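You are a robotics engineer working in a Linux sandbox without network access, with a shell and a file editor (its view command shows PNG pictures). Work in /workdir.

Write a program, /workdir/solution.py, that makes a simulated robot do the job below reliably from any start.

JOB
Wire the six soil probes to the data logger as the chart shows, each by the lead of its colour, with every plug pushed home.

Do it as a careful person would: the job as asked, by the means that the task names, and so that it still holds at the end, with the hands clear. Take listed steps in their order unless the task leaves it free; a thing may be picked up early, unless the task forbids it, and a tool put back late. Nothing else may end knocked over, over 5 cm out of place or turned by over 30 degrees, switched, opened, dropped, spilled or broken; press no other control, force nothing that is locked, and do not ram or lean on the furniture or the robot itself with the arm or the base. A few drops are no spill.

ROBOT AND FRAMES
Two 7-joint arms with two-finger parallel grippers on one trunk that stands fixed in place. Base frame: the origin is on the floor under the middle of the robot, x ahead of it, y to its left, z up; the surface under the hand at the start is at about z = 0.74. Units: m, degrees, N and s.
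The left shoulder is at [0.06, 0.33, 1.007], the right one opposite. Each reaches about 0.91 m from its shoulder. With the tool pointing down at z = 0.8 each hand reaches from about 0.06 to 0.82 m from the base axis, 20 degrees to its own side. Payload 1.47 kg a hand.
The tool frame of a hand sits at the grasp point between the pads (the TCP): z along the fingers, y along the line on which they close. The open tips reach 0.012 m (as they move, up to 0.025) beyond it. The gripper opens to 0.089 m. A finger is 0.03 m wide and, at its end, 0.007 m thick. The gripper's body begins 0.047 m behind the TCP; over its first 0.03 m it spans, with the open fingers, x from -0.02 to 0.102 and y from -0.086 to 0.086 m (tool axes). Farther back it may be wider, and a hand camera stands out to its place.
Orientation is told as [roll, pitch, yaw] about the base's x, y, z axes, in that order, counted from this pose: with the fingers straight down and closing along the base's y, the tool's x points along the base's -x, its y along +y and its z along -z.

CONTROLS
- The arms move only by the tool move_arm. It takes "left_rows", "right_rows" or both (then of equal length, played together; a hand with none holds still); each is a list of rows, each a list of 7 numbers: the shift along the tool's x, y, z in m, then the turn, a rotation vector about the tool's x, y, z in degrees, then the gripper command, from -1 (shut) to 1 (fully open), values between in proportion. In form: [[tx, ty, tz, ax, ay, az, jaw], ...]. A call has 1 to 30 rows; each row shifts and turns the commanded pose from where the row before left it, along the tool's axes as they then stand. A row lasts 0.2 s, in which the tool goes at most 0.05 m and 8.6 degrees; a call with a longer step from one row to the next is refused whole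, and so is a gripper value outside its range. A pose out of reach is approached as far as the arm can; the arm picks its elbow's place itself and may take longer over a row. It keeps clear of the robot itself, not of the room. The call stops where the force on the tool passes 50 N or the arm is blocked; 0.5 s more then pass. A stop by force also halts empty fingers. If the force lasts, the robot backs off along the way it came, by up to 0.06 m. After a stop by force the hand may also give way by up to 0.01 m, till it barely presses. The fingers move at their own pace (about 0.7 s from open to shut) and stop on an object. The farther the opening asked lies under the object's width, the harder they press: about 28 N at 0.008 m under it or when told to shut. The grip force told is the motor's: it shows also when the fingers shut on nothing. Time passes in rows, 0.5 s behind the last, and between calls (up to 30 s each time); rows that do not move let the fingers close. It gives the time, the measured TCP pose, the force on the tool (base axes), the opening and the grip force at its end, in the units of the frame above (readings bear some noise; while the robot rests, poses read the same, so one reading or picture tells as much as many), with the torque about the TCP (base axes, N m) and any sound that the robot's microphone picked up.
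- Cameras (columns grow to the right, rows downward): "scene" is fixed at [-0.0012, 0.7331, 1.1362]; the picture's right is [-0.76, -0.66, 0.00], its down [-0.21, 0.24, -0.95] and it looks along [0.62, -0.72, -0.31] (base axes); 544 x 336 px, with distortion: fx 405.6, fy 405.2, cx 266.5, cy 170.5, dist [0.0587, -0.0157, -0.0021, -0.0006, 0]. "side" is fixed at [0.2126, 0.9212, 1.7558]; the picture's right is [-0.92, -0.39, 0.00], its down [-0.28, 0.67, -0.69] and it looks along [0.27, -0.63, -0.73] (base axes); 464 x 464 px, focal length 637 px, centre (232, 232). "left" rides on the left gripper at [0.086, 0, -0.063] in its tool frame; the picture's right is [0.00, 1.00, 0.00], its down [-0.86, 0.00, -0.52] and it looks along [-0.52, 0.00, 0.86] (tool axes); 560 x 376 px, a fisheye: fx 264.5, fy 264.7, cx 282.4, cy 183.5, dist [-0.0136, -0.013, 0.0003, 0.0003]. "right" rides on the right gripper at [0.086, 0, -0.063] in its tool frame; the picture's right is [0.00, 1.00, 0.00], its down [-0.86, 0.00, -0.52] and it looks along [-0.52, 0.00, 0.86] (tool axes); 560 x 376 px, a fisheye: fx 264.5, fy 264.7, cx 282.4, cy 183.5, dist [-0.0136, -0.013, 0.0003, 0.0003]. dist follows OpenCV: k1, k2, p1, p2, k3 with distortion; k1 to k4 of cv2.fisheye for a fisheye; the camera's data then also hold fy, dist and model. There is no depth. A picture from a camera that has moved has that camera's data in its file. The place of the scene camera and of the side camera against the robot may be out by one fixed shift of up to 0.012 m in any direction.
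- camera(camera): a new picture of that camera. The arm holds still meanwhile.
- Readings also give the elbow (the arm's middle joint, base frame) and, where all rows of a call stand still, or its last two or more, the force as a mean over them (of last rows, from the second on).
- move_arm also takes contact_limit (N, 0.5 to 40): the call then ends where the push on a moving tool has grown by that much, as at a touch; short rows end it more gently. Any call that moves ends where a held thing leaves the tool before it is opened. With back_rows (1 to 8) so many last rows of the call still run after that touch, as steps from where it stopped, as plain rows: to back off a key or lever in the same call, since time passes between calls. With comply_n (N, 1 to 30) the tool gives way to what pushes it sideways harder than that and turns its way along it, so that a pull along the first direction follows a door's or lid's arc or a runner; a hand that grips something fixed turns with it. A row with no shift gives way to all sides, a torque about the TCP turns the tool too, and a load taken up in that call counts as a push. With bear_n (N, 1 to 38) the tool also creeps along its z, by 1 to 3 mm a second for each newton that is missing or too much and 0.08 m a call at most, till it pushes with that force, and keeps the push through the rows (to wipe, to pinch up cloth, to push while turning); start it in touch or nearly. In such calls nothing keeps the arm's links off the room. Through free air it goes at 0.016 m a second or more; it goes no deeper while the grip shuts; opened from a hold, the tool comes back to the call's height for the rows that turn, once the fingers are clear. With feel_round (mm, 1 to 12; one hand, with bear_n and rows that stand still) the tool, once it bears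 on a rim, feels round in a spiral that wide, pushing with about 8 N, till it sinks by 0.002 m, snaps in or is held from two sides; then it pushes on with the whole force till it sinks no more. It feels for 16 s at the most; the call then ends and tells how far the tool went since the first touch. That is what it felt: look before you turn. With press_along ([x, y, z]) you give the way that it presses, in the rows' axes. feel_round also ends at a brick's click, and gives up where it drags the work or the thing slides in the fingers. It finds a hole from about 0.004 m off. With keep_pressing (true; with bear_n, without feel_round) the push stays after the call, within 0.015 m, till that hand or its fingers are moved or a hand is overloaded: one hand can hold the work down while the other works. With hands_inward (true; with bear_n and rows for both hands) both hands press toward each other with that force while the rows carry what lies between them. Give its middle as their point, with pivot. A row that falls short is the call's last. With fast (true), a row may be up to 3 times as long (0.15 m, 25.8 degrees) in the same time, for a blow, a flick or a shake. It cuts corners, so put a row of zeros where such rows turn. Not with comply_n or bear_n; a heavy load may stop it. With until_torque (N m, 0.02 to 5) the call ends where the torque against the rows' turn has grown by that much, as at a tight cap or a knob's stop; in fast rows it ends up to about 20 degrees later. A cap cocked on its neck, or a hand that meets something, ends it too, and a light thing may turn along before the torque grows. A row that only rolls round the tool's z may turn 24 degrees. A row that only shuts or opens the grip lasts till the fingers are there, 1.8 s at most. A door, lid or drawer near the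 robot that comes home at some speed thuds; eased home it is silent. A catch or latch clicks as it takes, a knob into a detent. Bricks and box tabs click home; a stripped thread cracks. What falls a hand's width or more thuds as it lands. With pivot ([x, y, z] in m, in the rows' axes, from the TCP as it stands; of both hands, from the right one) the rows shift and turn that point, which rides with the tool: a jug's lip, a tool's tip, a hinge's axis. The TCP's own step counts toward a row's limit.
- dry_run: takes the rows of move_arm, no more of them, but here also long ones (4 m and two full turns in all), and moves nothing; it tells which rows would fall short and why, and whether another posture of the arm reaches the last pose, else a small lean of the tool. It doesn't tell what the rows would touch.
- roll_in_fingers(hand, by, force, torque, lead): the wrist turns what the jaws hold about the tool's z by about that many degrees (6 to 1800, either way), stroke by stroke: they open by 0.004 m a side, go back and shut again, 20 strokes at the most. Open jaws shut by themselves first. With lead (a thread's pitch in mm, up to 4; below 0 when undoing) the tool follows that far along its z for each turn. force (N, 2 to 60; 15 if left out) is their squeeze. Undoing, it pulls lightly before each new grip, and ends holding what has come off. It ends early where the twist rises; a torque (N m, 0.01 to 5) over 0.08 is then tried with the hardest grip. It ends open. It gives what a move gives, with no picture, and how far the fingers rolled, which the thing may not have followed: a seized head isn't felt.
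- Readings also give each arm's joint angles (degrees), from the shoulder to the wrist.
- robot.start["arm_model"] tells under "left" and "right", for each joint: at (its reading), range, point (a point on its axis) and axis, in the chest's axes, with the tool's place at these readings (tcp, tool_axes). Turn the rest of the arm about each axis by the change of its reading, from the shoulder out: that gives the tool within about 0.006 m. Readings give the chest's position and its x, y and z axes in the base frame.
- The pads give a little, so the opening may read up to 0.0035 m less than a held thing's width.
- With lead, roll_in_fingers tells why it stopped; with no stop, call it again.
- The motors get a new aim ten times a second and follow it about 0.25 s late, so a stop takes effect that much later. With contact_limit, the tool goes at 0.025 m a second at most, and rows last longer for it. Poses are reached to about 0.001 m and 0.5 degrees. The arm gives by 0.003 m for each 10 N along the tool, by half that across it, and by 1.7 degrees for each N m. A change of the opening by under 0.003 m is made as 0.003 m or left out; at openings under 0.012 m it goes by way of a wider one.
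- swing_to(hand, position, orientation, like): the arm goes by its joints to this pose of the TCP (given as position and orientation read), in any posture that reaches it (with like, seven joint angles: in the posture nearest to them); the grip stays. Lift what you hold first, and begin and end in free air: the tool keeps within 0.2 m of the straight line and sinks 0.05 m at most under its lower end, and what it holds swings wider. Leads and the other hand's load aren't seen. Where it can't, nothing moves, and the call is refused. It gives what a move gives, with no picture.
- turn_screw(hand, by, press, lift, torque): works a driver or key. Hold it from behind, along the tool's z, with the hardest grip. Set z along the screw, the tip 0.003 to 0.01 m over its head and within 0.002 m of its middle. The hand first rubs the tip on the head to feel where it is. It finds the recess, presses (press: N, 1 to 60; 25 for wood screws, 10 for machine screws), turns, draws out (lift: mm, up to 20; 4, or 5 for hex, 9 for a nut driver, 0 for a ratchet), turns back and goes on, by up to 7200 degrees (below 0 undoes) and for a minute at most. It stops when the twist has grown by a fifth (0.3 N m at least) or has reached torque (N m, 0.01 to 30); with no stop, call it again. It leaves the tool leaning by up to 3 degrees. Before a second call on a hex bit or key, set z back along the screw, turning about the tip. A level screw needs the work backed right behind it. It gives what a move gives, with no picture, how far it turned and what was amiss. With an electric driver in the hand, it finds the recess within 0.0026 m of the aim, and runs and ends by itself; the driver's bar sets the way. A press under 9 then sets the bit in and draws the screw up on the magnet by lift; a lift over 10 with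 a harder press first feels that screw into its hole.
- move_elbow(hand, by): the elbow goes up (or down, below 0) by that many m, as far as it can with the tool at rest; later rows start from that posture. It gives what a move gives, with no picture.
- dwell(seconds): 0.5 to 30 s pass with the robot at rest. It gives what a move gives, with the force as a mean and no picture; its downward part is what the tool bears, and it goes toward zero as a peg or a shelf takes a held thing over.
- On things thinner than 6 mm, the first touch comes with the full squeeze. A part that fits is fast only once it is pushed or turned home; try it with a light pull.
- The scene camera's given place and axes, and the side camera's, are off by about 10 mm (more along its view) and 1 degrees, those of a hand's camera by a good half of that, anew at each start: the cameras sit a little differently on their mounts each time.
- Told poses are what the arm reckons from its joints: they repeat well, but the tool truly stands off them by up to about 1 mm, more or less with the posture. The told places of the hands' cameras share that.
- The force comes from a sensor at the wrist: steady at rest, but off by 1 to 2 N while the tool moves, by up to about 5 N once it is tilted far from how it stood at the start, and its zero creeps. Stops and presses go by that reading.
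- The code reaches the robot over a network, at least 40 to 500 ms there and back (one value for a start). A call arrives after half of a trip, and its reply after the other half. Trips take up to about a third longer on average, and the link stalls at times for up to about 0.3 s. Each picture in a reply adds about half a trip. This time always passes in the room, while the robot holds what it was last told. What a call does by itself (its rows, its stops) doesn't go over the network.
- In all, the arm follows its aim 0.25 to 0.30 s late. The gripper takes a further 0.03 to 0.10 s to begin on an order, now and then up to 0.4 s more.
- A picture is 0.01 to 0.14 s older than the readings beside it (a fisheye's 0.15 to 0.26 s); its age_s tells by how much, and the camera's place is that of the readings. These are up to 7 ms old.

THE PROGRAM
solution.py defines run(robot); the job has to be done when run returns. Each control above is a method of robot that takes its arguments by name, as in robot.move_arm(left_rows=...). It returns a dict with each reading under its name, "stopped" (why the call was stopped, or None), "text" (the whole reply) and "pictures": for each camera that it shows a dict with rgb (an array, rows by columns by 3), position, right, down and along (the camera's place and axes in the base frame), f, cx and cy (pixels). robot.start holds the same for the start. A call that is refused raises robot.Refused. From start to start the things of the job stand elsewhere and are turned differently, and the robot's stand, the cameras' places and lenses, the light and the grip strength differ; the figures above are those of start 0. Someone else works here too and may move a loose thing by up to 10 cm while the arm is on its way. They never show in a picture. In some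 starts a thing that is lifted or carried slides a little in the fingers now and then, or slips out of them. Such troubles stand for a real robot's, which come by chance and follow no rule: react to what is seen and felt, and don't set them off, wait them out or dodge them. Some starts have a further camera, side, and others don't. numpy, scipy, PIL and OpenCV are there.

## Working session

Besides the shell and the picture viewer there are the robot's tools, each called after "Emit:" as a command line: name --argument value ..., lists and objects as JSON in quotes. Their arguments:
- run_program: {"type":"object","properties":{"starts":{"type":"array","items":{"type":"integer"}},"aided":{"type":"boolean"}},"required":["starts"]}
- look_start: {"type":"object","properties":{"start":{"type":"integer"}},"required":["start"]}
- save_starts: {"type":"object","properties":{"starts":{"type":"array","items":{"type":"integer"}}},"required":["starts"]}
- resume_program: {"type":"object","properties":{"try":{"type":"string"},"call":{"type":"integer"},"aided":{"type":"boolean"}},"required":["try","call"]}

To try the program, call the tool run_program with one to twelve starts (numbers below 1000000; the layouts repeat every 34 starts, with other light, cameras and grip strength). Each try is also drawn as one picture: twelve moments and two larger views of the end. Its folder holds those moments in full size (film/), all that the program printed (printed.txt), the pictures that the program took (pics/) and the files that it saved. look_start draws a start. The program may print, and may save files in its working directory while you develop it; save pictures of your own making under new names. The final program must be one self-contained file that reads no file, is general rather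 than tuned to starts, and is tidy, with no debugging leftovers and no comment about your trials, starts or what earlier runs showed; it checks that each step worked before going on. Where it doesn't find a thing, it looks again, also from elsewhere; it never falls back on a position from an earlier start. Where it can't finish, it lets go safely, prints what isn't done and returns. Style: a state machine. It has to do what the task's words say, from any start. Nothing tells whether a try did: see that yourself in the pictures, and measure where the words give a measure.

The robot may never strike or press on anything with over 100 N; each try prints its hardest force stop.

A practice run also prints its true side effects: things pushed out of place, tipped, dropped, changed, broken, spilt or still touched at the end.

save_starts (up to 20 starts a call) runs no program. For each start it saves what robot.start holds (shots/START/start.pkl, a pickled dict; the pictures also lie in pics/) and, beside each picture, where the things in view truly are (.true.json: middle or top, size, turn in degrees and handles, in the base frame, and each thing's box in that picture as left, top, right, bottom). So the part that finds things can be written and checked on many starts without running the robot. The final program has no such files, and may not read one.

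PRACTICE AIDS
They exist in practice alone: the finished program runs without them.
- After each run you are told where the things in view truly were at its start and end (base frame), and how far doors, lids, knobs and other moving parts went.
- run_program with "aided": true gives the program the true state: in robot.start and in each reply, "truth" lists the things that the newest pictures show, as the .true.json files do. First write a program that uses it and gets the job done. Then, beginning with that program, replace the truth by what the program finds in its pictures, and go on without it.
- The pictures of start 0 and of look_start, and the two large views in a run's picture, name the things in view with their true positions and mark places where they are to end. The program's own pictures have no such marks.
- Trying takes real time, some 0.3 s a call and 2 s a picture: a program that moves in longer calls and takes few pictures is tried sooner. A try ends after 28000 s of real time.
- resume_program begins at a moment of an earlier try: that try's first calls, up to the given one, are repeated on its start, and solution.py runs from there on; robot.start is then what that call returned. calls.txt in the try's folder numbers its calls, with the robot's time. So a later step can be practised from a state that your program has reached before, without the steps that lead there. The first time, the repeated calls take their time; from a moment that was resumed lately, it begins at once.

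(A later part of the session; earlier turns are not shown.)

```bash
cd /workdir && ls && cat build.sh && cat src/p1_geometry.py src/p2_sockets.py
```

```text
__pycache__
build.sh
cam.py
dev.py
geo.py
kin.py
mont.py
old
pics
runs
shots
sock.py
sol.py
solution.py
src
start0
t11.py
t12.py
t13.py
t14.py
t15.py
t16.py
t17.py
t18.py
v
x_shape.py
x_survey.py
xb.py
#!/bin/bash
cd /workdir
cat src/p[1-9]*.py > sol.py
if [ "$1" = final ]; then cp sol.py solution.py
elif [ -n "$1" ]; then cat sol.py $1 src/dev_wrap.py > solution.py
else cat sol.py src/dev_wrap.py > solution.py; fi
python -m py_compile solution.py
"""Wires six soil probes to a data logger as the chart behind the logger shows.

The hand cameras find the sockets, the chart and the plugs. A state machine then takes one plug
after the other from the table, feels it into its socket and pushes it home.
Lengths are in metres and angles in radians, unless they are said to be in degrees.
"""
from dataclasses import dataclass, field, replace

import cv2
import numpy as np
from scipy.ndimage import maximum_filter
from scipy.optimize import least_squares, linear_sum_assignment
from scipy.spatial.transform import Rotation
from scipy.special import expit

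UP = np.array([0.0, 0.0, 1.0])
DEG = np.pi / 180
HANDS = ("right", "left")
FINGERS_DOWN = np.diag([-1.0, 1.0, -1.0])


# ---------------------------------------------------------------- geometry

def wrap(angle):
    return (angle + np.pi) % (2 * np.pi) - np.pi


def norm(v):
    return np.linalg.norm(v, axis=-1)


def unit(v):
    return v / norm(v)[..., None]


def heading(yaw, rise=0.0):
    return np.array([np.cos(yaw) * np.cos(rise), np.sin(yaw) * np.cos(rise), np.sin(rise)])


def at_height(point, z):
    return np.array([point[0], point[1], z])


def grid(origin, right, down, columns, rows):
    return origin + columns[None, :, None] * right + rows[:, None, None] * down


def attitude(yaw, lean=0.0, roll=0.0):
    """Tool axes: the fingers lean toward the heading, and the whole is rolled about the heading."""
    return Rotation.from_euler("ZXY", [yaw, roll, -lean]).as_matrix() @ FINGERS_DOWN


def attitude_angles(axes):
    yaw, roll, pitch = Rotation.from_matrix(axes @ FINGERS_DOWN).as_euler("ZXY")
    return np.array([yaw, -pitch, roll])


class View:
    """A picture of a fisheye hand camera, with the camera's place."""

    def __init__(self, picture, hand, mount, grey=None):
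        self.hand, self.grey = hand, grey
        self.rgb = np.asarray(picture["rgb"])
        self.focal = np.array([picture["f"], picture.get("fy", picture["f"])])
        self.centre = np.array([picture["cx"], picture["cy"]])
        self.dist = np.array(picture["dist"], float)
        self.told_place = np.array(picture["position"], float)
        self.told_axes = np.column_stack([picture["right"], picture["down"], picture["along"]])
        self.remount(mount)

    def remount(self, mount):
        """Corrects the told place by a shift and a turn in the camera's own axes."""
        self.place = self.told_place + self.told_axes @ mount[:3]
        self.axes = self.told_axes @ Rotation.from_rotvec(mount[3:]).as_matrix()

    def _bent(self, angle):
        return angle * np.polyval([*self.dist[3::-1], 1.0], angle ** 2)

    def pixel(self, points):
        local = (points - self.place) @ self.axes
        radius = norm(local[..., :2]) + 1e-12
        scale = self._bent(np.arctan2(radius, local[..., 2])) / radius
        return local[..., :2] * scale[..., None] * self.focal + self.centre

    def ray(self, pixels):
        offset = (pixels - self.centre) / self.focal
        radius = angle = norm(offset) + 1e-12
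        for _ in range(6):
            angle = angle + radius - self._bent(angle)
        sideways = offset * (np.sin(angle) / radius)[..., None]
        return np.concatenate([sideways, np.cos(angle)[..., None]], -1) @ self.axes.T

    def shows(self, points, margin=6):
        pixels = self.pixel(points)
        inside = (pixels > margin) & (pixels < np.array(self.rgb.shape[1::-1]) - margin)
        return inside.all(-1) & (norm((pixels - self.centre) / self.focal) < 1.0)

    def sample(self, points, image=None):
        pixels = self.pixel(points).astype(np.float32)
        image = self.rgb if image is None else image
        return cv2.remap(image.astype(np.float32), pixels[..., 0], pixels[..., 1], cv2.INTER_LINEAR)


# ---------------------------------------------------------------- the logger and the planters

TABLE_Z = 0.74
SOCKET_HEIGHT = 0.045
LABEL_HEIGHT = 0.022  # over the socket
FACE_STEP = 0.0005
LOGGER = 1  # the boxes are listed from left to right


@dataclass
class Box:
    """The logger or a planter: its socket row's middle, and the yaw of the way into the sockets."""
    kind: str
    middle: np.ndarray
    yaw: float
    labels: list = field(default_factory=list)

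    SHAPES = {  # sockets, their pitch, and the width, depth and height over all
        "logger": (6, 0.045, 0.285, 0.11, 0.088),
        "planter": (3, 0.070, 0.200, 0.11, 0.135),
    }

    @property
    def inward(self):
        return heading(self.yaw)

    @property
    def across(self):
        return heading(self.yaw - np.pi / 2)

    @property
    def sockets(self):
        count, pitch = self.SHAPES[self.kind][:2]
        return self.middle + np.outer((np.arange(count) - (count - 1) / 2) * pitch, self.across)

    @property
    def marks(self):
        """The sockets, then their labels."""
        return np.vstack([self.sockets, self.sockets + LABEL_HEIGHT * UP])

    def moved(self, change):
        return replace(self, middle=self.middle + change[:3], yaw=self.yaw + change[3])

    def face(self, centre, half):
        """A square grid of points on the face."""
        span = np.arange(-round(half / FACE_STEP), round(half / FACE_STEP) + 1) * FACE_STEP
        return grid(centre, self.across, -UP, span, span)

    def distance(self, points):
        """How far the points are from the box; below zero inside it."""
        size = np.array(self.SHAPES[self.kind][2:])
        centre = self.middle + self.inward * size[1] / 2 + UP * (size[2] / 2 - SOCKET_HEIGHT)
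        beyond = np.abs((points - centre) @ np.column_stack([self.across, self.inward, UP])) - size / 2
        return norm(np.maximum(beyond, 0)) + np.minimum(beyond.max(-1), 0)


def likeness(image, model):
    match = cv2.matchTemplate(image.astype(np.float32), model.astype(np.float32), cv2.TM_CCOEFF_NORMED)
    return np.pad(np.nan_to_num(match), len(model) // 2)


def ring_likeness(patch, kind, step):
    """How much each place of a head-on picture of a box's face looks like a socket's ring."""
    half = round(0.0105 / step)
    radius = np.hypot(*np.mgrid[-half:half + 1, -half:half + 1]) * step
    ring, hole = (expit((r - radius) / 0.0007) for r in (0.008, 0.0026))
    if kind == "logger":
        image, model = patch.mean(2) / (patch.mean() + 1), ring - hole
    else:
        log = np.log(patch + 8)
        image = np.dstack([log[..., 0] - log[..., 2], 0.6 * log[..., 0]])
        model = np.dstack([ring - 0.6 * hole, -0.2 * ring - 0.6 * hole])
    return likeness(image, model)


def find_boxes(view, kind):
    """All boxes of a kind whose whole socket row is in view, the clearest first."""
    z = TABLE_Z + SOCKET_HEIGHT
    rings = []
    for x in np.arange(view.place[0] + 0.1, 0.88, 0.04):
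        points = grid(np.array([x, view.place[1], z]), heading(-np.pi / 2), -UP,
                      np.arange(-0.5, 0.5, 0.001), np.arange(-0.04, 0.04, 0.001))
        match = ring_likeness(view.sample(points), kind, 0.001)
        for peak in zip(*np.nonzero((match > 0.62) & (match == maximum_filter(match, 9)))):
            ray = points[peak] - view.place
            place = view.place + ray * (z - view.place[2]) / ray[2]
            if abs(place[0] - x) < 0.03:
                rings.append((match[peak], place))
    scores, places = [], []
    for score, place in sorted(rings, key=lambda ring: -ring[0]):
        if all(norm(place - other) > 0.008 for other in places):
            scores.append(score)
            places.append(place)
    count, pitch = Box.SHAPES[kind][:2]
    found = []
    for first in places:
        for last in places:
            span = last - first
            yaw = np.arctan2(span[0], -span[1])
            if abs(norm(span) / (pitch * (count - 1)) - 1) < 0.1 and abs(yaw) < 45 * DEG:
                misses = norm(np.linspace(first, last, count)[:, None] - np.array(places))
                if misses.min(1).max() < 0.006:
                    found.append((np.take(scores, misses.argmin(1)).mean(), Box(kind, (first + last) / 2, yaw)))
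    return [box for _, box in sorted(found, key=lambda entry: -entry[0])]


def find_mark(view, box, place, reach, label=None):
    """The pixel of the socket ring, or of the given label, within reach of its expected place, or None."""
    ray = place - view.place
    if not view.shows(place) or unit(ray) @ box.inward < 0.4 or norm(ray) > 0.5:
        return None
    points = box.face(place, reach + 0.0125)
    patch = view.sample(points)
    match = ring_likeness(patch, box.kind, FACE_STEP) if label is None else likeness(patch.mean(2), label)
    i, j = np.unravel_index(match.argmax(), match.shape)
    if match[i, j] < (0.72 if label is None else 0.82) or match[i - 1:i + 2, j - 1:j + 2].min() <= 0:
        return None
    down, right = ((a - c) / (2 * (a - 2 * b + c) - 1e-9)
                   for a, b, c in (match[i - 1:i + 2, j], match[i, j - 1:j + 2]))
    return view.pixel(points[i, j] + FACE_STEP * (right * box.across - down * UP))


def find_marks(view, box, reach, filled=()):
    """The numbers and the pixels of those of the box's marks that the view shows."""
    models = [None] * len(box.sockets) + box.labels
    pixels = [None if i in filled else find_mark(view, box, place, reach, model)
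              for i, (place, model) in enumerate(zip(box.marks, models))]
    seen = [i for i, pixel in enumerate(pixels) if pixel is not None]
    return seen, np.array([pixels[i] for i in seen]).reshape(-1, 2)


def learn_labels(views, box):
    """Pictures of the labels over the sockets, which stay in sight when the sockets are filled."""
    labels = []
    for socket in box.sockets:
        patches = [view.sample(box.face(socket + LABEL_HEIGHT * UP, 0.012)).mean(2)
                   for view in views if find_mark(view, box, socket, 0.002) is not None]
        labels.append(np.median([(patch - patch.mean()) / (patch.std() + 1) for patch in patches], 0))
    return labels


def track_box(view, box, filled):
    """The box where the view shows it, if that is near where it was. Else None."""
    change = np.zeros(4)

    def misses(change):
        return view.pixel(box.moved(change).marks[seen]) - pixels

    for reach in (0.014, 0.004):
        seen, pixels = find_marks(view, box.moved(change), reach, filled)
        if len(seen) < 2:
            return None
        change = least_squares(lambda x: np.r_[misses(x).ravel() / 0.4, x / [0.01, 0.01, 0.0005, 0.02]],
                               change, loss="soft_l1", x_scale=0.001).x
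    return box.moved(change) if np.median(norm(misses(change))) < 1.2 else None


def search_box(view, box):
    """The box at the place round about where its row of labels fits best."""
    best, found = 0, box
    offsets = np.round((box.sockets - box.middle) @ box.across * 1000).astype(int)
    sideways = np.arange(-0.27, 0.27, 0.001)
    for ahead in np.arange(-0.12, 0.121, 0.005):
        for turn in np.arange(-30, 31, 6) * DEG:
            guess = box.moved([*ahead * box.inward, turn])
            strip = view.sample(grid(guess.middle + LABEL_HEIGHT * UP, guess.across, -UP, sideways,
                                     np.arange(-0.015, 0.0151, 0.001))).mean(2)
            match = sum(np.roll(likeness(strip, label[::2, ::2]).max(0), -offset)
                        for label, offset in zip(box.labels, offsets))
            if match.max() > best:
                best, found = match.max(), guess.moved([*sideways[match.argmax()] * guess.across, 0])
    return found


def calibrate(views, boxes):
    """Fits the boxes' places and the cameras' mounts to all views.

    Returns the boxes, the mounts by hand, and for each view the misses of its rings in pixels.
    """
    def unpack(x):
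        mounts = dict(zip(HANDS, x[:12].reshape(2, 6)))
        for view in views:
            view.remount(mounts[view.hand])
        return [box.moved(change) for box, change in zip(boxes, x[12:].reshape(-1, 4))], mounts

    def misses(x):
        sockets = [box.sockets for box in unpack(x)[0]]
        return [np.vstack([view.pixel(row[seen]) - pixels for row, (seen, pixels) in zip(sockets, found)])
                for view, found in zip(views, rings)]

    def residuals(x):
        return np.r_[np.vstack(misses(x)).ravel() / 0.4, x[:12] / np.tile(np.repeat([0.006, 0.012], 3), 2),
                     x[12:] / 0.05]

    x = np.zeros(12 + 4 * len(boxes))
    for reach in (0.016, 0.006, 0.003):
        fitted = unpack(x)[0]
        rings = [[find_marks(view, box, reach) for box in fitted] for view in views]
        x = least_squares(residuals, x, loss="cauchy", x_scale=0.001).x
    return *unpack(x), [norm(miss) for miss in misses(x)]
```

```bash
cd /workdir && cat src/p3_plugs.py src/p4_chart.py
```

```text
# ---------------------------------------------------------------- the plugs

BARREL_RADIUS = 0.0065
BARREL_HALF = 0.014
BOOT_LENGTH = 0.010
PIN_LENGTH = 0.014
MAP_STEP = 0.0015
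HUES = {  # log(red / green) and log(blue / green), counted from the grey of the table
    "red": (0.86, -0.07), "yellow": (0.10, -0.82), "green": (-0.57, -0.46),
    "blue": (-0.45, 0.57), "purple": (0.45, 0.75), "white": (0.0, 0.0),
}


@dataclass
class Plug:
    """The middle of a plug's barrel and the way that its pin points."""
    colour: str
    middle: np.ndarray
    yaw: float
    rise: float = 0.0
    score: float = 0.0
    crowding: float = 0.0  # the share of the fingers' places beside it that other leads take up

    @property
    def axis(self):
        return heading(self.yaw, self.rise)

    @property
    def tip(self):
        return self.middle + self.axis * (BARREL_HALF + PIN_LENGTH)

    def moved(self, change):
        """Shifted forward, to the left and up, then turned by a yaw and a rise."""
        shift = np.column_stack([heading(self.yaw), heading(self.yaw + np.pi / 2), UP]) @ change[:3]
        return replace(self, middle=self.middle + shift, yaw=wrap(self.yaw + change[3]), rise=self.rise + change[4])

    def seen_from(self, place, frame):
        """The plug in the frame that has this origin and these axes."""
        x, y, z = self.axis @ frame
        return replace(self, middle=(self.middle - place) @ frame, yaw=np.arctan2(y, x), rise=np.arcsin(z))

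    def outline(self, eye, rays, blur):
        """How far each ray meets the plug's colour (barrel and cable), and how far its black boot."""
        slope = rays @ self.axis
        steep = np.sqrt(1 - slope ** 2)
        offset = self.middle - eye
        nearest = (slope * (rays @ offset) - offset @ self.axis) / steep ** 2
        miss = np.abs(np.cross(rays, self.axis) @ offset) / steep

        def meets(start, end, radius):
            inside = np.sqrt(np.maximum(radius ** 2 - miss ** 2, 0)) * np.abs(slope)
            return (expit((radius - miss) / blur) * expit(((nearest - start) * steep + inside) / blur)
                    * expit(((end - nearest) * steep + inside) / blur))

        back = -BARREL_HALF - BOOT_LENGTH
        barrel = meets(-BARREL_HALF, BARREL_HALF, BARREL_RADIUS)
        boot = meets(back, -BARREL_HALF, np.interp(nearest, [back, -BARREL_HALF], [0.003, 0.0045]))
        cable = meets(back - 0.02, back, 0.002)
        from_behind = slope > 0
        boot = boot * (1 - np.where(from_behind, cable, barrel))
        return np.maximum(barrel, cable) * (1 - boot), boot


def disc(diameter, step):
    size = 2 * round(diameter / step / 2) + 1
    return cv2.getStructuringElement(cv2.MORPH_ELLIPSE, (size, size))


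def ramp(values, low, high):
    return np.clip((values - low) / (high - low), 0, 1).astype(np.float32)


def table_grid(boxes):
    """Points over the table in front of the boxes, as high as the axis of a lying plug."""
    middle = boxes[LOGGER].middle - (SOCKET_HEIGHT - BARREL_RADIUS) * UP
    return grid(middle, heading(0), heading(np.pi / 2), np.arange(-0.33, 0.06, MAP_STEP), np.arange(-0.54, 0.54, MAP_STEP))


def open_table(view, points, boxes):
    """Which points the view shows steeply enough, and with no box in the way."""
    back = view.place - points
    visible = view.shows(points) & (unit(back)[..., 2] > 0.55)
    for box in boxes:
        for height in np.arange(0, 0.14, 0.025):
            visible &= box.distance(points + back * height / back[..., 2:]) > 0.004
    return visible


def colour_maps(view, points, step):
    """For a level grid of points: how far each shows each lead's colour, and the black of a boot."""
    log = (np.log(view.sample(points) + 6) - view.grey).astype(np.float32)
    red, blue = log[..., 0] - log[..., 1], log[..., 2] - log[..., 1]
    maps = {}
    for colour, (hue_red, hue_blue) in HUES.items():
        strength = hue_red ** 2 + hue_blue ** 2
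        if strength:
            along, aside = red * hue_red + blue * hue_blue, red * hue_blue - blue * hue_red
            maps[colour] = ramp((along - np.abs(aside)) / strength, 0.1, 0.7)
    light = cv2.GaussianBlur(log.mean(2), (0, 0), 0.0005 / step)
    around = cv2.medianBlur((50 * np.clip(light + 3, 0, 5)).astype(np.uint8), len(disc(0.04, step))) / 50 - 3
    maps["white"] = (ramp(cv2.morphologyEx(light, cv2.MORPH_TOPHAT, disc(0.021, step)), 0.06, 0.25)
                     * ramp(light - around, 0.02, 0.14) * ramp(np.hypot(red, blue), 0.4, 0.25))
    dark = cv2.morphologyEx(log.max(2), cv2.MORPH_BLACKHAT, disc(0.017, step))
    maps["black"] = ramp(dark, 0.3, 1.1) * ramp(np.hypot(red, blue), 0.9, 0.4)
    return maps


def distinct(plugs):
    """The best seen of the plugs that stand for the same thing, the best first."""
    kept = []
    for plug in sorted(plugs, key=lambda plug: -plug.score):
        if all(norm(plug.middle - other.middle) > 0.0125 for other in kept):
            kept.append(plug)
    return kept


def find_plugs(maps, points, step, colour):
    """The plugs of a colour in the maps of a grid whose columns follow x and whose rows follow y."""
    own, others = maps[colour], sum(maps[name] for name in HUES if name != colour)
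    rows, columns = np.nonzero(cv2.GaussianBlur(own, (0, 0), 0.003 / step) > 0.6)
    yaws = np.arange(0, 2 * np.pi, 10 * DEG)

    def share(image, along, aside):
        """For each place and yaw: a map's mean at these millimetres along and beside the plug."""
        offsets = np.add.outer(along, 1j * np.array(aside)).ravel() * np.exp(1j * yaws)[:, None] / (1000 * step)
        spots = np.round((columns + 1j * rows)[:, None, None] + offsets)
        return image[np.clip(spots.imag.astype(int), 0, points.shape[0] - 1),
                     np.clip(spots.real.astype(int), 0, points.shape[1] - 1)].mean(-1)

    barrel = share(own, np.linspace(-12, 12, 7), [-4, 0, 4])
    spill = (share(own, np.linspace(-12, 12, 5), [-11, 11]) + share(own, [-21, 21], [-5, 5])) / 2
    boot = 0.4 + 0.5 * ramp(share(maps["black"], [-22, -20, -18], [-1.5, 1.5]), 0.1, 0.7)
    scores = barrel * (1 - spill) * (boot + 0.1 * share(own, [-29, -33], [0]))
    crowding = share(others, np.linspace(-22, 10, 5), [-16, -12, -8, 8, 12, 16])
    return distinct([Plug(colour, points[rows[i], columns[i]], wrap(yaws[k]), 0.0, scores[i, k], crowding[i, k])
                     for i, k in enumerate(scores.argmax(1)) if scores[i, k] > 0.5])


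def fit_plug(views, plug, leeway):
    """Fits the plug's outline to the views. `leeway` is how far off it may be, as in Plug.moved.

    The score of the result is the share of the expected colour and black that the views show.
    """
    step, patches = 0.0006, []
    for view in views:
        points = grid(plug.middle, plug.axis, heading(plug.yaw + np.pi / 2),
                      np.arange(-0.05, 0.04, step), np.arange(-0.025, 0.025, step))
        maps, window = colour_maps(view, points, step), np.s_[21:-9, 20:-20]
        blur = 0.6 * norm(plug.middle - view.place) / view.focal[0]
        patches.append((view.place, unit(points[window] - view.place), blur,
                        np.array([maps[plug.colour][window], maps["black"][window]])))

    def compare(change):
        return [(np.array(plug.moved(change).outline(*sight)), seen) for *sight, seen in patches]

    def residuals(change):
        return np.r_[np.concatenate([(drawn - seen).ravel() for drawn, seen in compare(change)]), 2 * change / leeway]

    change = least_squares(residuals, np.zeros(5), x_scale=[0.001] * 3 + [0.05] * 2, ftol=1e-4, max_nfev=25).x
    shares = [(drawn * seen).sum((1, 2)) / (drawn ** 2).sum((1, 2)) for drawn, seen in compare(change)]
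    return replace(plug.moved(change), score=float(np.min(np.array(shares) @ [0.7, 0.3])))


# ---------------------------------------------------------------- the chart

@dataclass
class Socket:
    """A socket by its box and its number on that box, and the colour of the lead that belongs in it."""
    box: int
    number: int
    colour: str
    done: bool = False


def chart_rows(view, logger):
    """Guesses at the two ends of each colour's bar on the chart, and at the step from row to row.

    The white bar hardly shows, so there is one guess for each row that is left for it.
    """
    step = 0.001
    points = grid(at_height(logger.middle + 0.13 * logger.inward, TABLE_Z), heading(-np.pi / 2),
                  -heading(0, 60 * DEG), np.arange(-0.32, 0.32, step), np.arange(-0.4, -0.04, step))
    maps, bars = colour_maps(view, points, step), {}
    for colour in [name for name in HUES if name != "white"]:
        mask = cv2.morphologyEx((maps[colour] > 0.7).astype(np.uint8), cv2.MORPH_OPEN, np.ones((7, 25), np.uint8))
        mask = cv2.morphologyEx(mask, cv2.MORPH_CLOSE, np.ones((1, 75), np.uint8))
        _, labels, sizes, _ = cv2.connectedComponentsWithStats(mask)
        for label, (left, _, width, height, area) in enumerate(sizes):
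            if 150 < width < 270 and 10 < area / width < 30 and height < 45:
                rows, columns = np.nonzero(labels == label)
                ends = np.array([left, left + width - 1])
                bars[colour] = points[np.polyval(np.polyfit(columns, rows, 1), ends).round().astype(int), ends]
    if len(bars) < len(HUES) - 1:
        return []
    ends = np.array(list(bars.values()))
    drops = ends[:, :, 2].mean(1).max() - ends[:, :, 2].mean(1)
    numbers = np.round(drops / np.median(np.diff(np.sort(drops)))).astype(int)
    pitch, top = np.polyfit(numbers, ends.reshape(-1, 6), 1).reshape(2, 2, 3)
    free = [n for n in range(numbers.max() - 5, 6) if n not in numbers]
    return [({**bars, "white": top + n * pitch}, pitch) for n in free]


def glyph_match(view, centre, right, down, box, number):
    """How much the sign at a place on the chart looks like the label over a socket."""
    cell = np.arange(-0.017, 0.017, FACE_STEP)
    sign = view.sample(grid(centre, right, down, cell, cell)).mean(2)
    return likeness(-sign if box.kind == "logger" else sign, box.labels[number]).max()


def read_chart(views, boxes):
    """The twelve sockets with their colours, or None where the views don't tell them for sure.

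    The letters and digits on the chart are matched with the labels over the sockets.
    """
    places = [[(b, n) for b, box in enumerate(boxes) for n in range(len(box.sockets)) if box.kind == kind]
              for kind in ("planter", "logger")]

    def match_table(view, bars, pitch):
        table = np.zeros((2, len(HUES), 6))
        for side, row, column in np.ndindex(table.shape):
            left, right = bars[list(HUES)[row]]
            b, n = places[side][column]
            table[side, row, column] = glyph_match(
                view, left + (right - left) * (-0.185, 1.19)[side], (right - left) / 0.19,
                pitch[side] / 0.025, boxes[b], n)
        return table

    tables = []
    for view in views:
        guesses = [match_table(view, *guess) for guess in chart_rows(view, boxes[LOGGER])]
        if guesses:
            tables.append(max(guesses, key=lambda table: table.max(2).sum()))
    sockets = []
    for side, table in zip(places, np.max(tables, 0) if tables else []):
        rows, columns = linear_sum_assignment(table, maximize=True)
        if np.sum((table.argmax(1) != columns) | (table[rows, columns] < 0.65)) > 1:
            return None
        sockets += [Socket(*side[column], colour) for colour, column in zip(HUES, columns)]
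    return sockets or None
```

```bash
cd /workdir && cat src/p5_arm.py src/dev_wrap.py
```

```text
# ---------------------------------------------------------------- the arms

FULL_GAP = 0.0888
TRAVEL_Z = 0.93


@dataclass(frozen=True)
class Posture:
    """A side for the elbow: its swivel, the span that counts as this side, and joint angles in degrees."""
    swivel: float
    span: tuple
    joints: tuple


ELBOW_IN = Posture(-60 * DEG, (-85 * DEG, -42 * DEG), (106, 52, -98, 106, 50, 86))
ELBOW_UP = {  # the right elbow never goes outward, as the wall is close on that side
    "right": Posture(-25 * DEG, (-42 * DEG, -14 * DEG), (107, 18, -83, 110, 19, 68)),
    "left": Posture(10 * DEG, (-6 * DEG, 35 * DEG), (25, 5, 5, 111, 0, 66)),
}


class Trouble(Exception):
    """A step did not work."""


class Kinematics:
    """Where the elbow and the wrist stand for a pose of the tool.

    The swivel tells the elbow's place round the line from shoulder to wrist: 0 is on top, below 0 inward.
    """

    def __init__(self, start, hand):
        model = start["arm_model"][hand]
        points, axes = np.array(model["point"]), unit(np.array(model["axis"]))
        self.side = 1 if hand == "left" else -1
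        self.shoulder = points[0] + start["chest position"]
        self.upper_arm, self.forearm = norm(points[3] - points[0]), norm(points[4] - points[3])
        self.crank = np.arccos(abs(unit(points[4] - points[3]) @ axes[4]))
        self.hand_length = abs((model["tcp"] - points[4]) @ axes[6])
        self.hand_offset = norm(np.cross(model["tcp"] - points[4], axes[6]))

    def azimuth(self, place):
        return np.arctan2(place[1] - self.shoulder[1], place[0] - self.shoulder[0])

    def solve(self, place, axes, swivel):
        """The last joint's angle, the distance from shoulder to wrist, and the elbow's place."""
        fingers = axes[:, 2]
        top = place - self.hand_length * fingers - self.shoulder
        offset = unit(top)
        for _ in range(8):
            wrist = top - self.hand_offset * offset
            line, stretch = unit(wrist), norm(wrist)
            outward = unit(np.array([-line[1], line[0], 0]))
            bulge = np.cos(swivel) * np.cross(line, outward) + np.sin(swivel) * self.side * outward
            bend = np.arccos(np.clip((stretch ** 2 + self.forearm ** 2 - self.upper_arm ** 2)
                                     / (2 * stretch * self.forearm), -1, 1))
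            ahead = np.cos(bend + self.crank) * line - np.sin(bend + self.crank) * bulge
            offset = unit(ahead - (ahead @ fingers) * fingers)
        elbow = self.shoulder + wrist - self.forearm * (np.cos(bend) * line - np.sin(bend) * bulge)
        return -self.side * np.arctan2(offset @ axes[:, 1], -offset @ axes[:, 0]) % (2 * np.pi) - np.pi, stretch, elbow

    def within_reach(self, place, axes):
        """The place, drawn in toward the shoulder as far as it takes to get there with ease."""
        inward = unit(at_height(self.shoulder - place, 0))
        while self.solve(place, axes, 0)[1] > 0.6:
            place = place + 0.01 * inward
        return place

    def whole_turns(self, start, start_joint, goal, goal_joint):
        """The whole turns that the wrist's stop adds to the short way from one pose to another."""
        short_way = wrap(attitude_angles(goal[1])[0] - attitude_angles(start[1])[0])
        sweep = self.azimuth(goal[0]) - self.azimuth(start[0])
        return round((self.side * (goal_joint - start_joint) + sweep - short_way) / (2 * np.pi))


class Arm:
    """One arm with its gripper and camera. `readings` is shared by both arms and kept up to date."""

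    def __init__(self, robot, hand, readings):
        self.robot, self.hand, self.readings = robot, hand, readings
        self.model = Kinematics(robot.start, hand)
        self.side = self.model.side
        self.jaw = 1.0
        self.mount, self.grey = np.zeros(6), np.zeros(3)
        self.heard = ""

    def _read(self, name):
        return np.array(self.readings[f"{self.hand}_{name}"], float)

    @property
    def place(self):
        return self._read("position")

    @property
    def axes(self):
        return Rotation.from_euler("xyz", self._read("orientation"), degrees=True).as_matrix() @ FINGERS_DOWN

    @property
    def pose(self):
        return self.place, self.axes

    @property
    def joints(self):
        return np.radians(self._read("joint angles"))

    @property
    def swivel(self):
        pose, elbow = self.pose, self._read("elbow")
        return min(np.arange(-100, 90, 5) * DEG, key=lambda swivel: norm(self.model.solve(*pose, swivel)[2] - elbow))

    @property
    def force(self):
        return self._read("contact_force")

    @property
    def gap(self):
        return float(self._read("finger_gap"))

    def _call(self, control, **arguments):
        """Returns whether the control ran to its end."""
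        try:
            reply = control(**arguments)
        except self.robot.Refused as refusal:
            raise Trouble(f"the {self.hand} arm refused a move ({refusal})") from refusal
        self.readings.update(reply)
        self.heard += "".join(line for line in reply["text"].splitlines() if line.startswith("heard"))
        return not reply["stopped"]

    def play(self, steps, rest=0, **options):
        """Runs steps (shift and turn in the tool's axes), then rests. False if it was stopped."""
        rows = [[*map(float, step), self.jaw] for step in [*steps, *np.zeros((rest, 6))]]
        return all(self._call(self.robot.move_arm, **{f"{self.hand}_rows": rows[i:i + 30]}, **options)
                   for i in range(0, len(rows), 30))

    def steps(self, *poses, stride=0.04, turns=0):
        """Steps through the poses. Each turn goes the short way, the first plus so many whole turns."""
        place, angles, steps = self.place, attitude_angles(self.axes), []
        for goal, axes in poses:
            change = wrap(attitude_angles(axes) - angles) + [2 * np.pi * turns, 0, 0]
            count = int(max(1, np.ceil(norm(goal - place) / stride), np.ceil(np.abs(change).sum() / (8.4 * DEG))))
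            for i in range(count):
                before, after = (attitude(*(angles + change * k / count)) for k in (i, i + 1))
                steps.append([*(goal - place) @ before / count,
                              *Rotation.from_matrix(before.T @ after).as_rotvec(degrees=True)])
            place, angles, turns = goal, angles + change, 0
        return steps

    def is_at(self, place, axes, within=0.006):
        return norm(self.place - place) < within and Rotation.from_matrix(self.axes.T @ axes).magnitude() < 3 * DEG

    def move(self, *poses, stride=0.04, turns=0, rest=0, **options):
        """Goes through the poses and checks that it got to the last."""
        if not self.play(self.steps(*poses, stride=stride, turns=turns), rest, **options):
            raise Trouble(f"the {self.hand} arm was stopped on its way")
        if not self.is_at(*poses[-1]):
            self.play(self.steps(poses[-1], stride=stride), rest, **options)
        if not self.is_at(*poses[-1]):
            raise Trouble(f"the {self.hand} arm fell short of its goal")

    def settle(self, place, axes, **options):
        """Goes to a pose as exactly as the arm can."""
        self.move((place, axes), **options)
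        for _ in range(3):
            if norm(self.place - place) > 0.0005:
                self.move((place, axes))

    def feel_toward(self, place, force, stride):
        """Creeps toward a place. Returns whether it touched something on the way."""
        return not self.play(self.steps((place, self.axes), stride=stride), contact_limit=force)

    def shift(self, by, **options):
        self.move((self.place + by, self.axes), **options)

    def set_gap(self, gap):
        self.jaw = 2 * gap / FULL_GAP - 1
        self.play([], rest=1)

    def rise(self):
        if self.place[2] < TRAVEL_Z - 0.02:
            self.move((at_height(self.place, TRAVEL_Z), self.axes))

    def travel(self, place, axes, rest=0):
        """Takes the empty hand to a pose in free air, turning the way that its wrist allows."""
        self.rise()
        self.move((place, axes), turns=self.turns_to(place, axes, self.swivel), rest=rest)

    def turns_to(self, place, axes, swivel):
        last_joint = self.model.solve(place, axes, swivel)[0]
        return self.model.whole_turns(self.pose, self.joints[6], (place, axes), last_joint)

    def take_posture(self, posture, last_joint):
        """Swings the empty hand to a place in free air where the elbow can change sides."""
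        self.rise()
        place = np.array([0.48, 0.08 * self.side, 0.98])
        last_joint = np.clip(last_joint, -135 * DEG, 135 * DEG)
        turn = last_joint - self.model.solve(place, attitude(0), posture.swivel)[0]
        axes, like = attitude(self.side * turn), [*posture.joints, last_joint / DEG]
        orientation = Rotation.from_matrix(axes @ FINGERS_DOWN).as_euler("xyz", degrees=True)
        if not self._call(self.robot.swing_to, hand=self.hand, position=place.tolist(),
                          orientation=orientation.tolist(), like=[float(angle) for angle in like]):
            raise Trouble(f"the {self.hand} arm was stopped in a swing")

    def look(self):
        return View(self.robot.camera(camera=self.hand)["pictures"][self.hand], self.hand, self.mount, self.grey)




# DEV ONLY
import pickle as _pickle, time as _time, contextlib as _ctx, traceback as _tb, sys as _sys
class _Logged:
    def __init__(s, robot):
        s._r = robot; s.start = robot.start; s.Refused = robot.Refused; s.log = []; s._keep('start', {}, robot.start)
    def _keep(s, name, k, r):
        c = dict(r); c['pictures'] = {h: {a: (cv2.imencode('.png', np.ascontiguousarray(b))[1] if a == 'rgb' else b) for a, b in p.items()} for h, p in (r.get('pictures') or {}).items() if h in HANDS}
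        s.log.append((name, k, c))
    def __getattr__(s, name):
        f = getattr(s._r, name)
        def call(**k):
            try: r = f(**k)
            except s._r.Refused as e:
                s.log.append((name, k, str(e))); print(f'  #{len(s.log)-1} {name} REFUSED {e}'); raise
            s._keep(name, k, r); n = len(s.log) - 1
            h = k.get('hand') or ('left' if 'left_rows' in k else 'right')
            if name == 'camera': print(f'  #{n} camera {k["camera"]}')
            elif name == 'dry_run': print(f'  #{n} dry', r['text'][:300].replace('\n', ' | '))
            else:
                extra = [l[:110] for l in r['text'].split('\n') if not l.startswith(('left_', 'right_', 'chest', 'time_s')) and 'joints allow' not in l]
                print(f'  #{n} {name[:5]} {h[0]} {len(k.get(h+"_rows", []))}', r[h+'_position'], r[h+'_orientation'], 'q', np.round(r[h+'_joint angles']).astype(int).tolist(), 'F', r[h+'_contact_force'], 'gap', r[h+'_finger_gap'], 't', r['time_s'], '>> ' + ' | '.join(extra) if extra else '')
            return r
        return call
_run = run
def run(robot):
    r = _Logged(robot); t = _time.time()
    with open('out.txt', 'w', buffering=1) as f, _ctx.redirect_stdout(f):
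        try: _run(r)
        except Exception: _tb.print_exc(file=f)
    _pickle.dump(r.log, open('log.pkl', 'wb'))
    L = [l for l in open('out.txt') if not l.startswith(' ')]
    print(''.join(L[-3:])[-400:], len(r.log), 'calls', round(_time.time() - t), 's')
```

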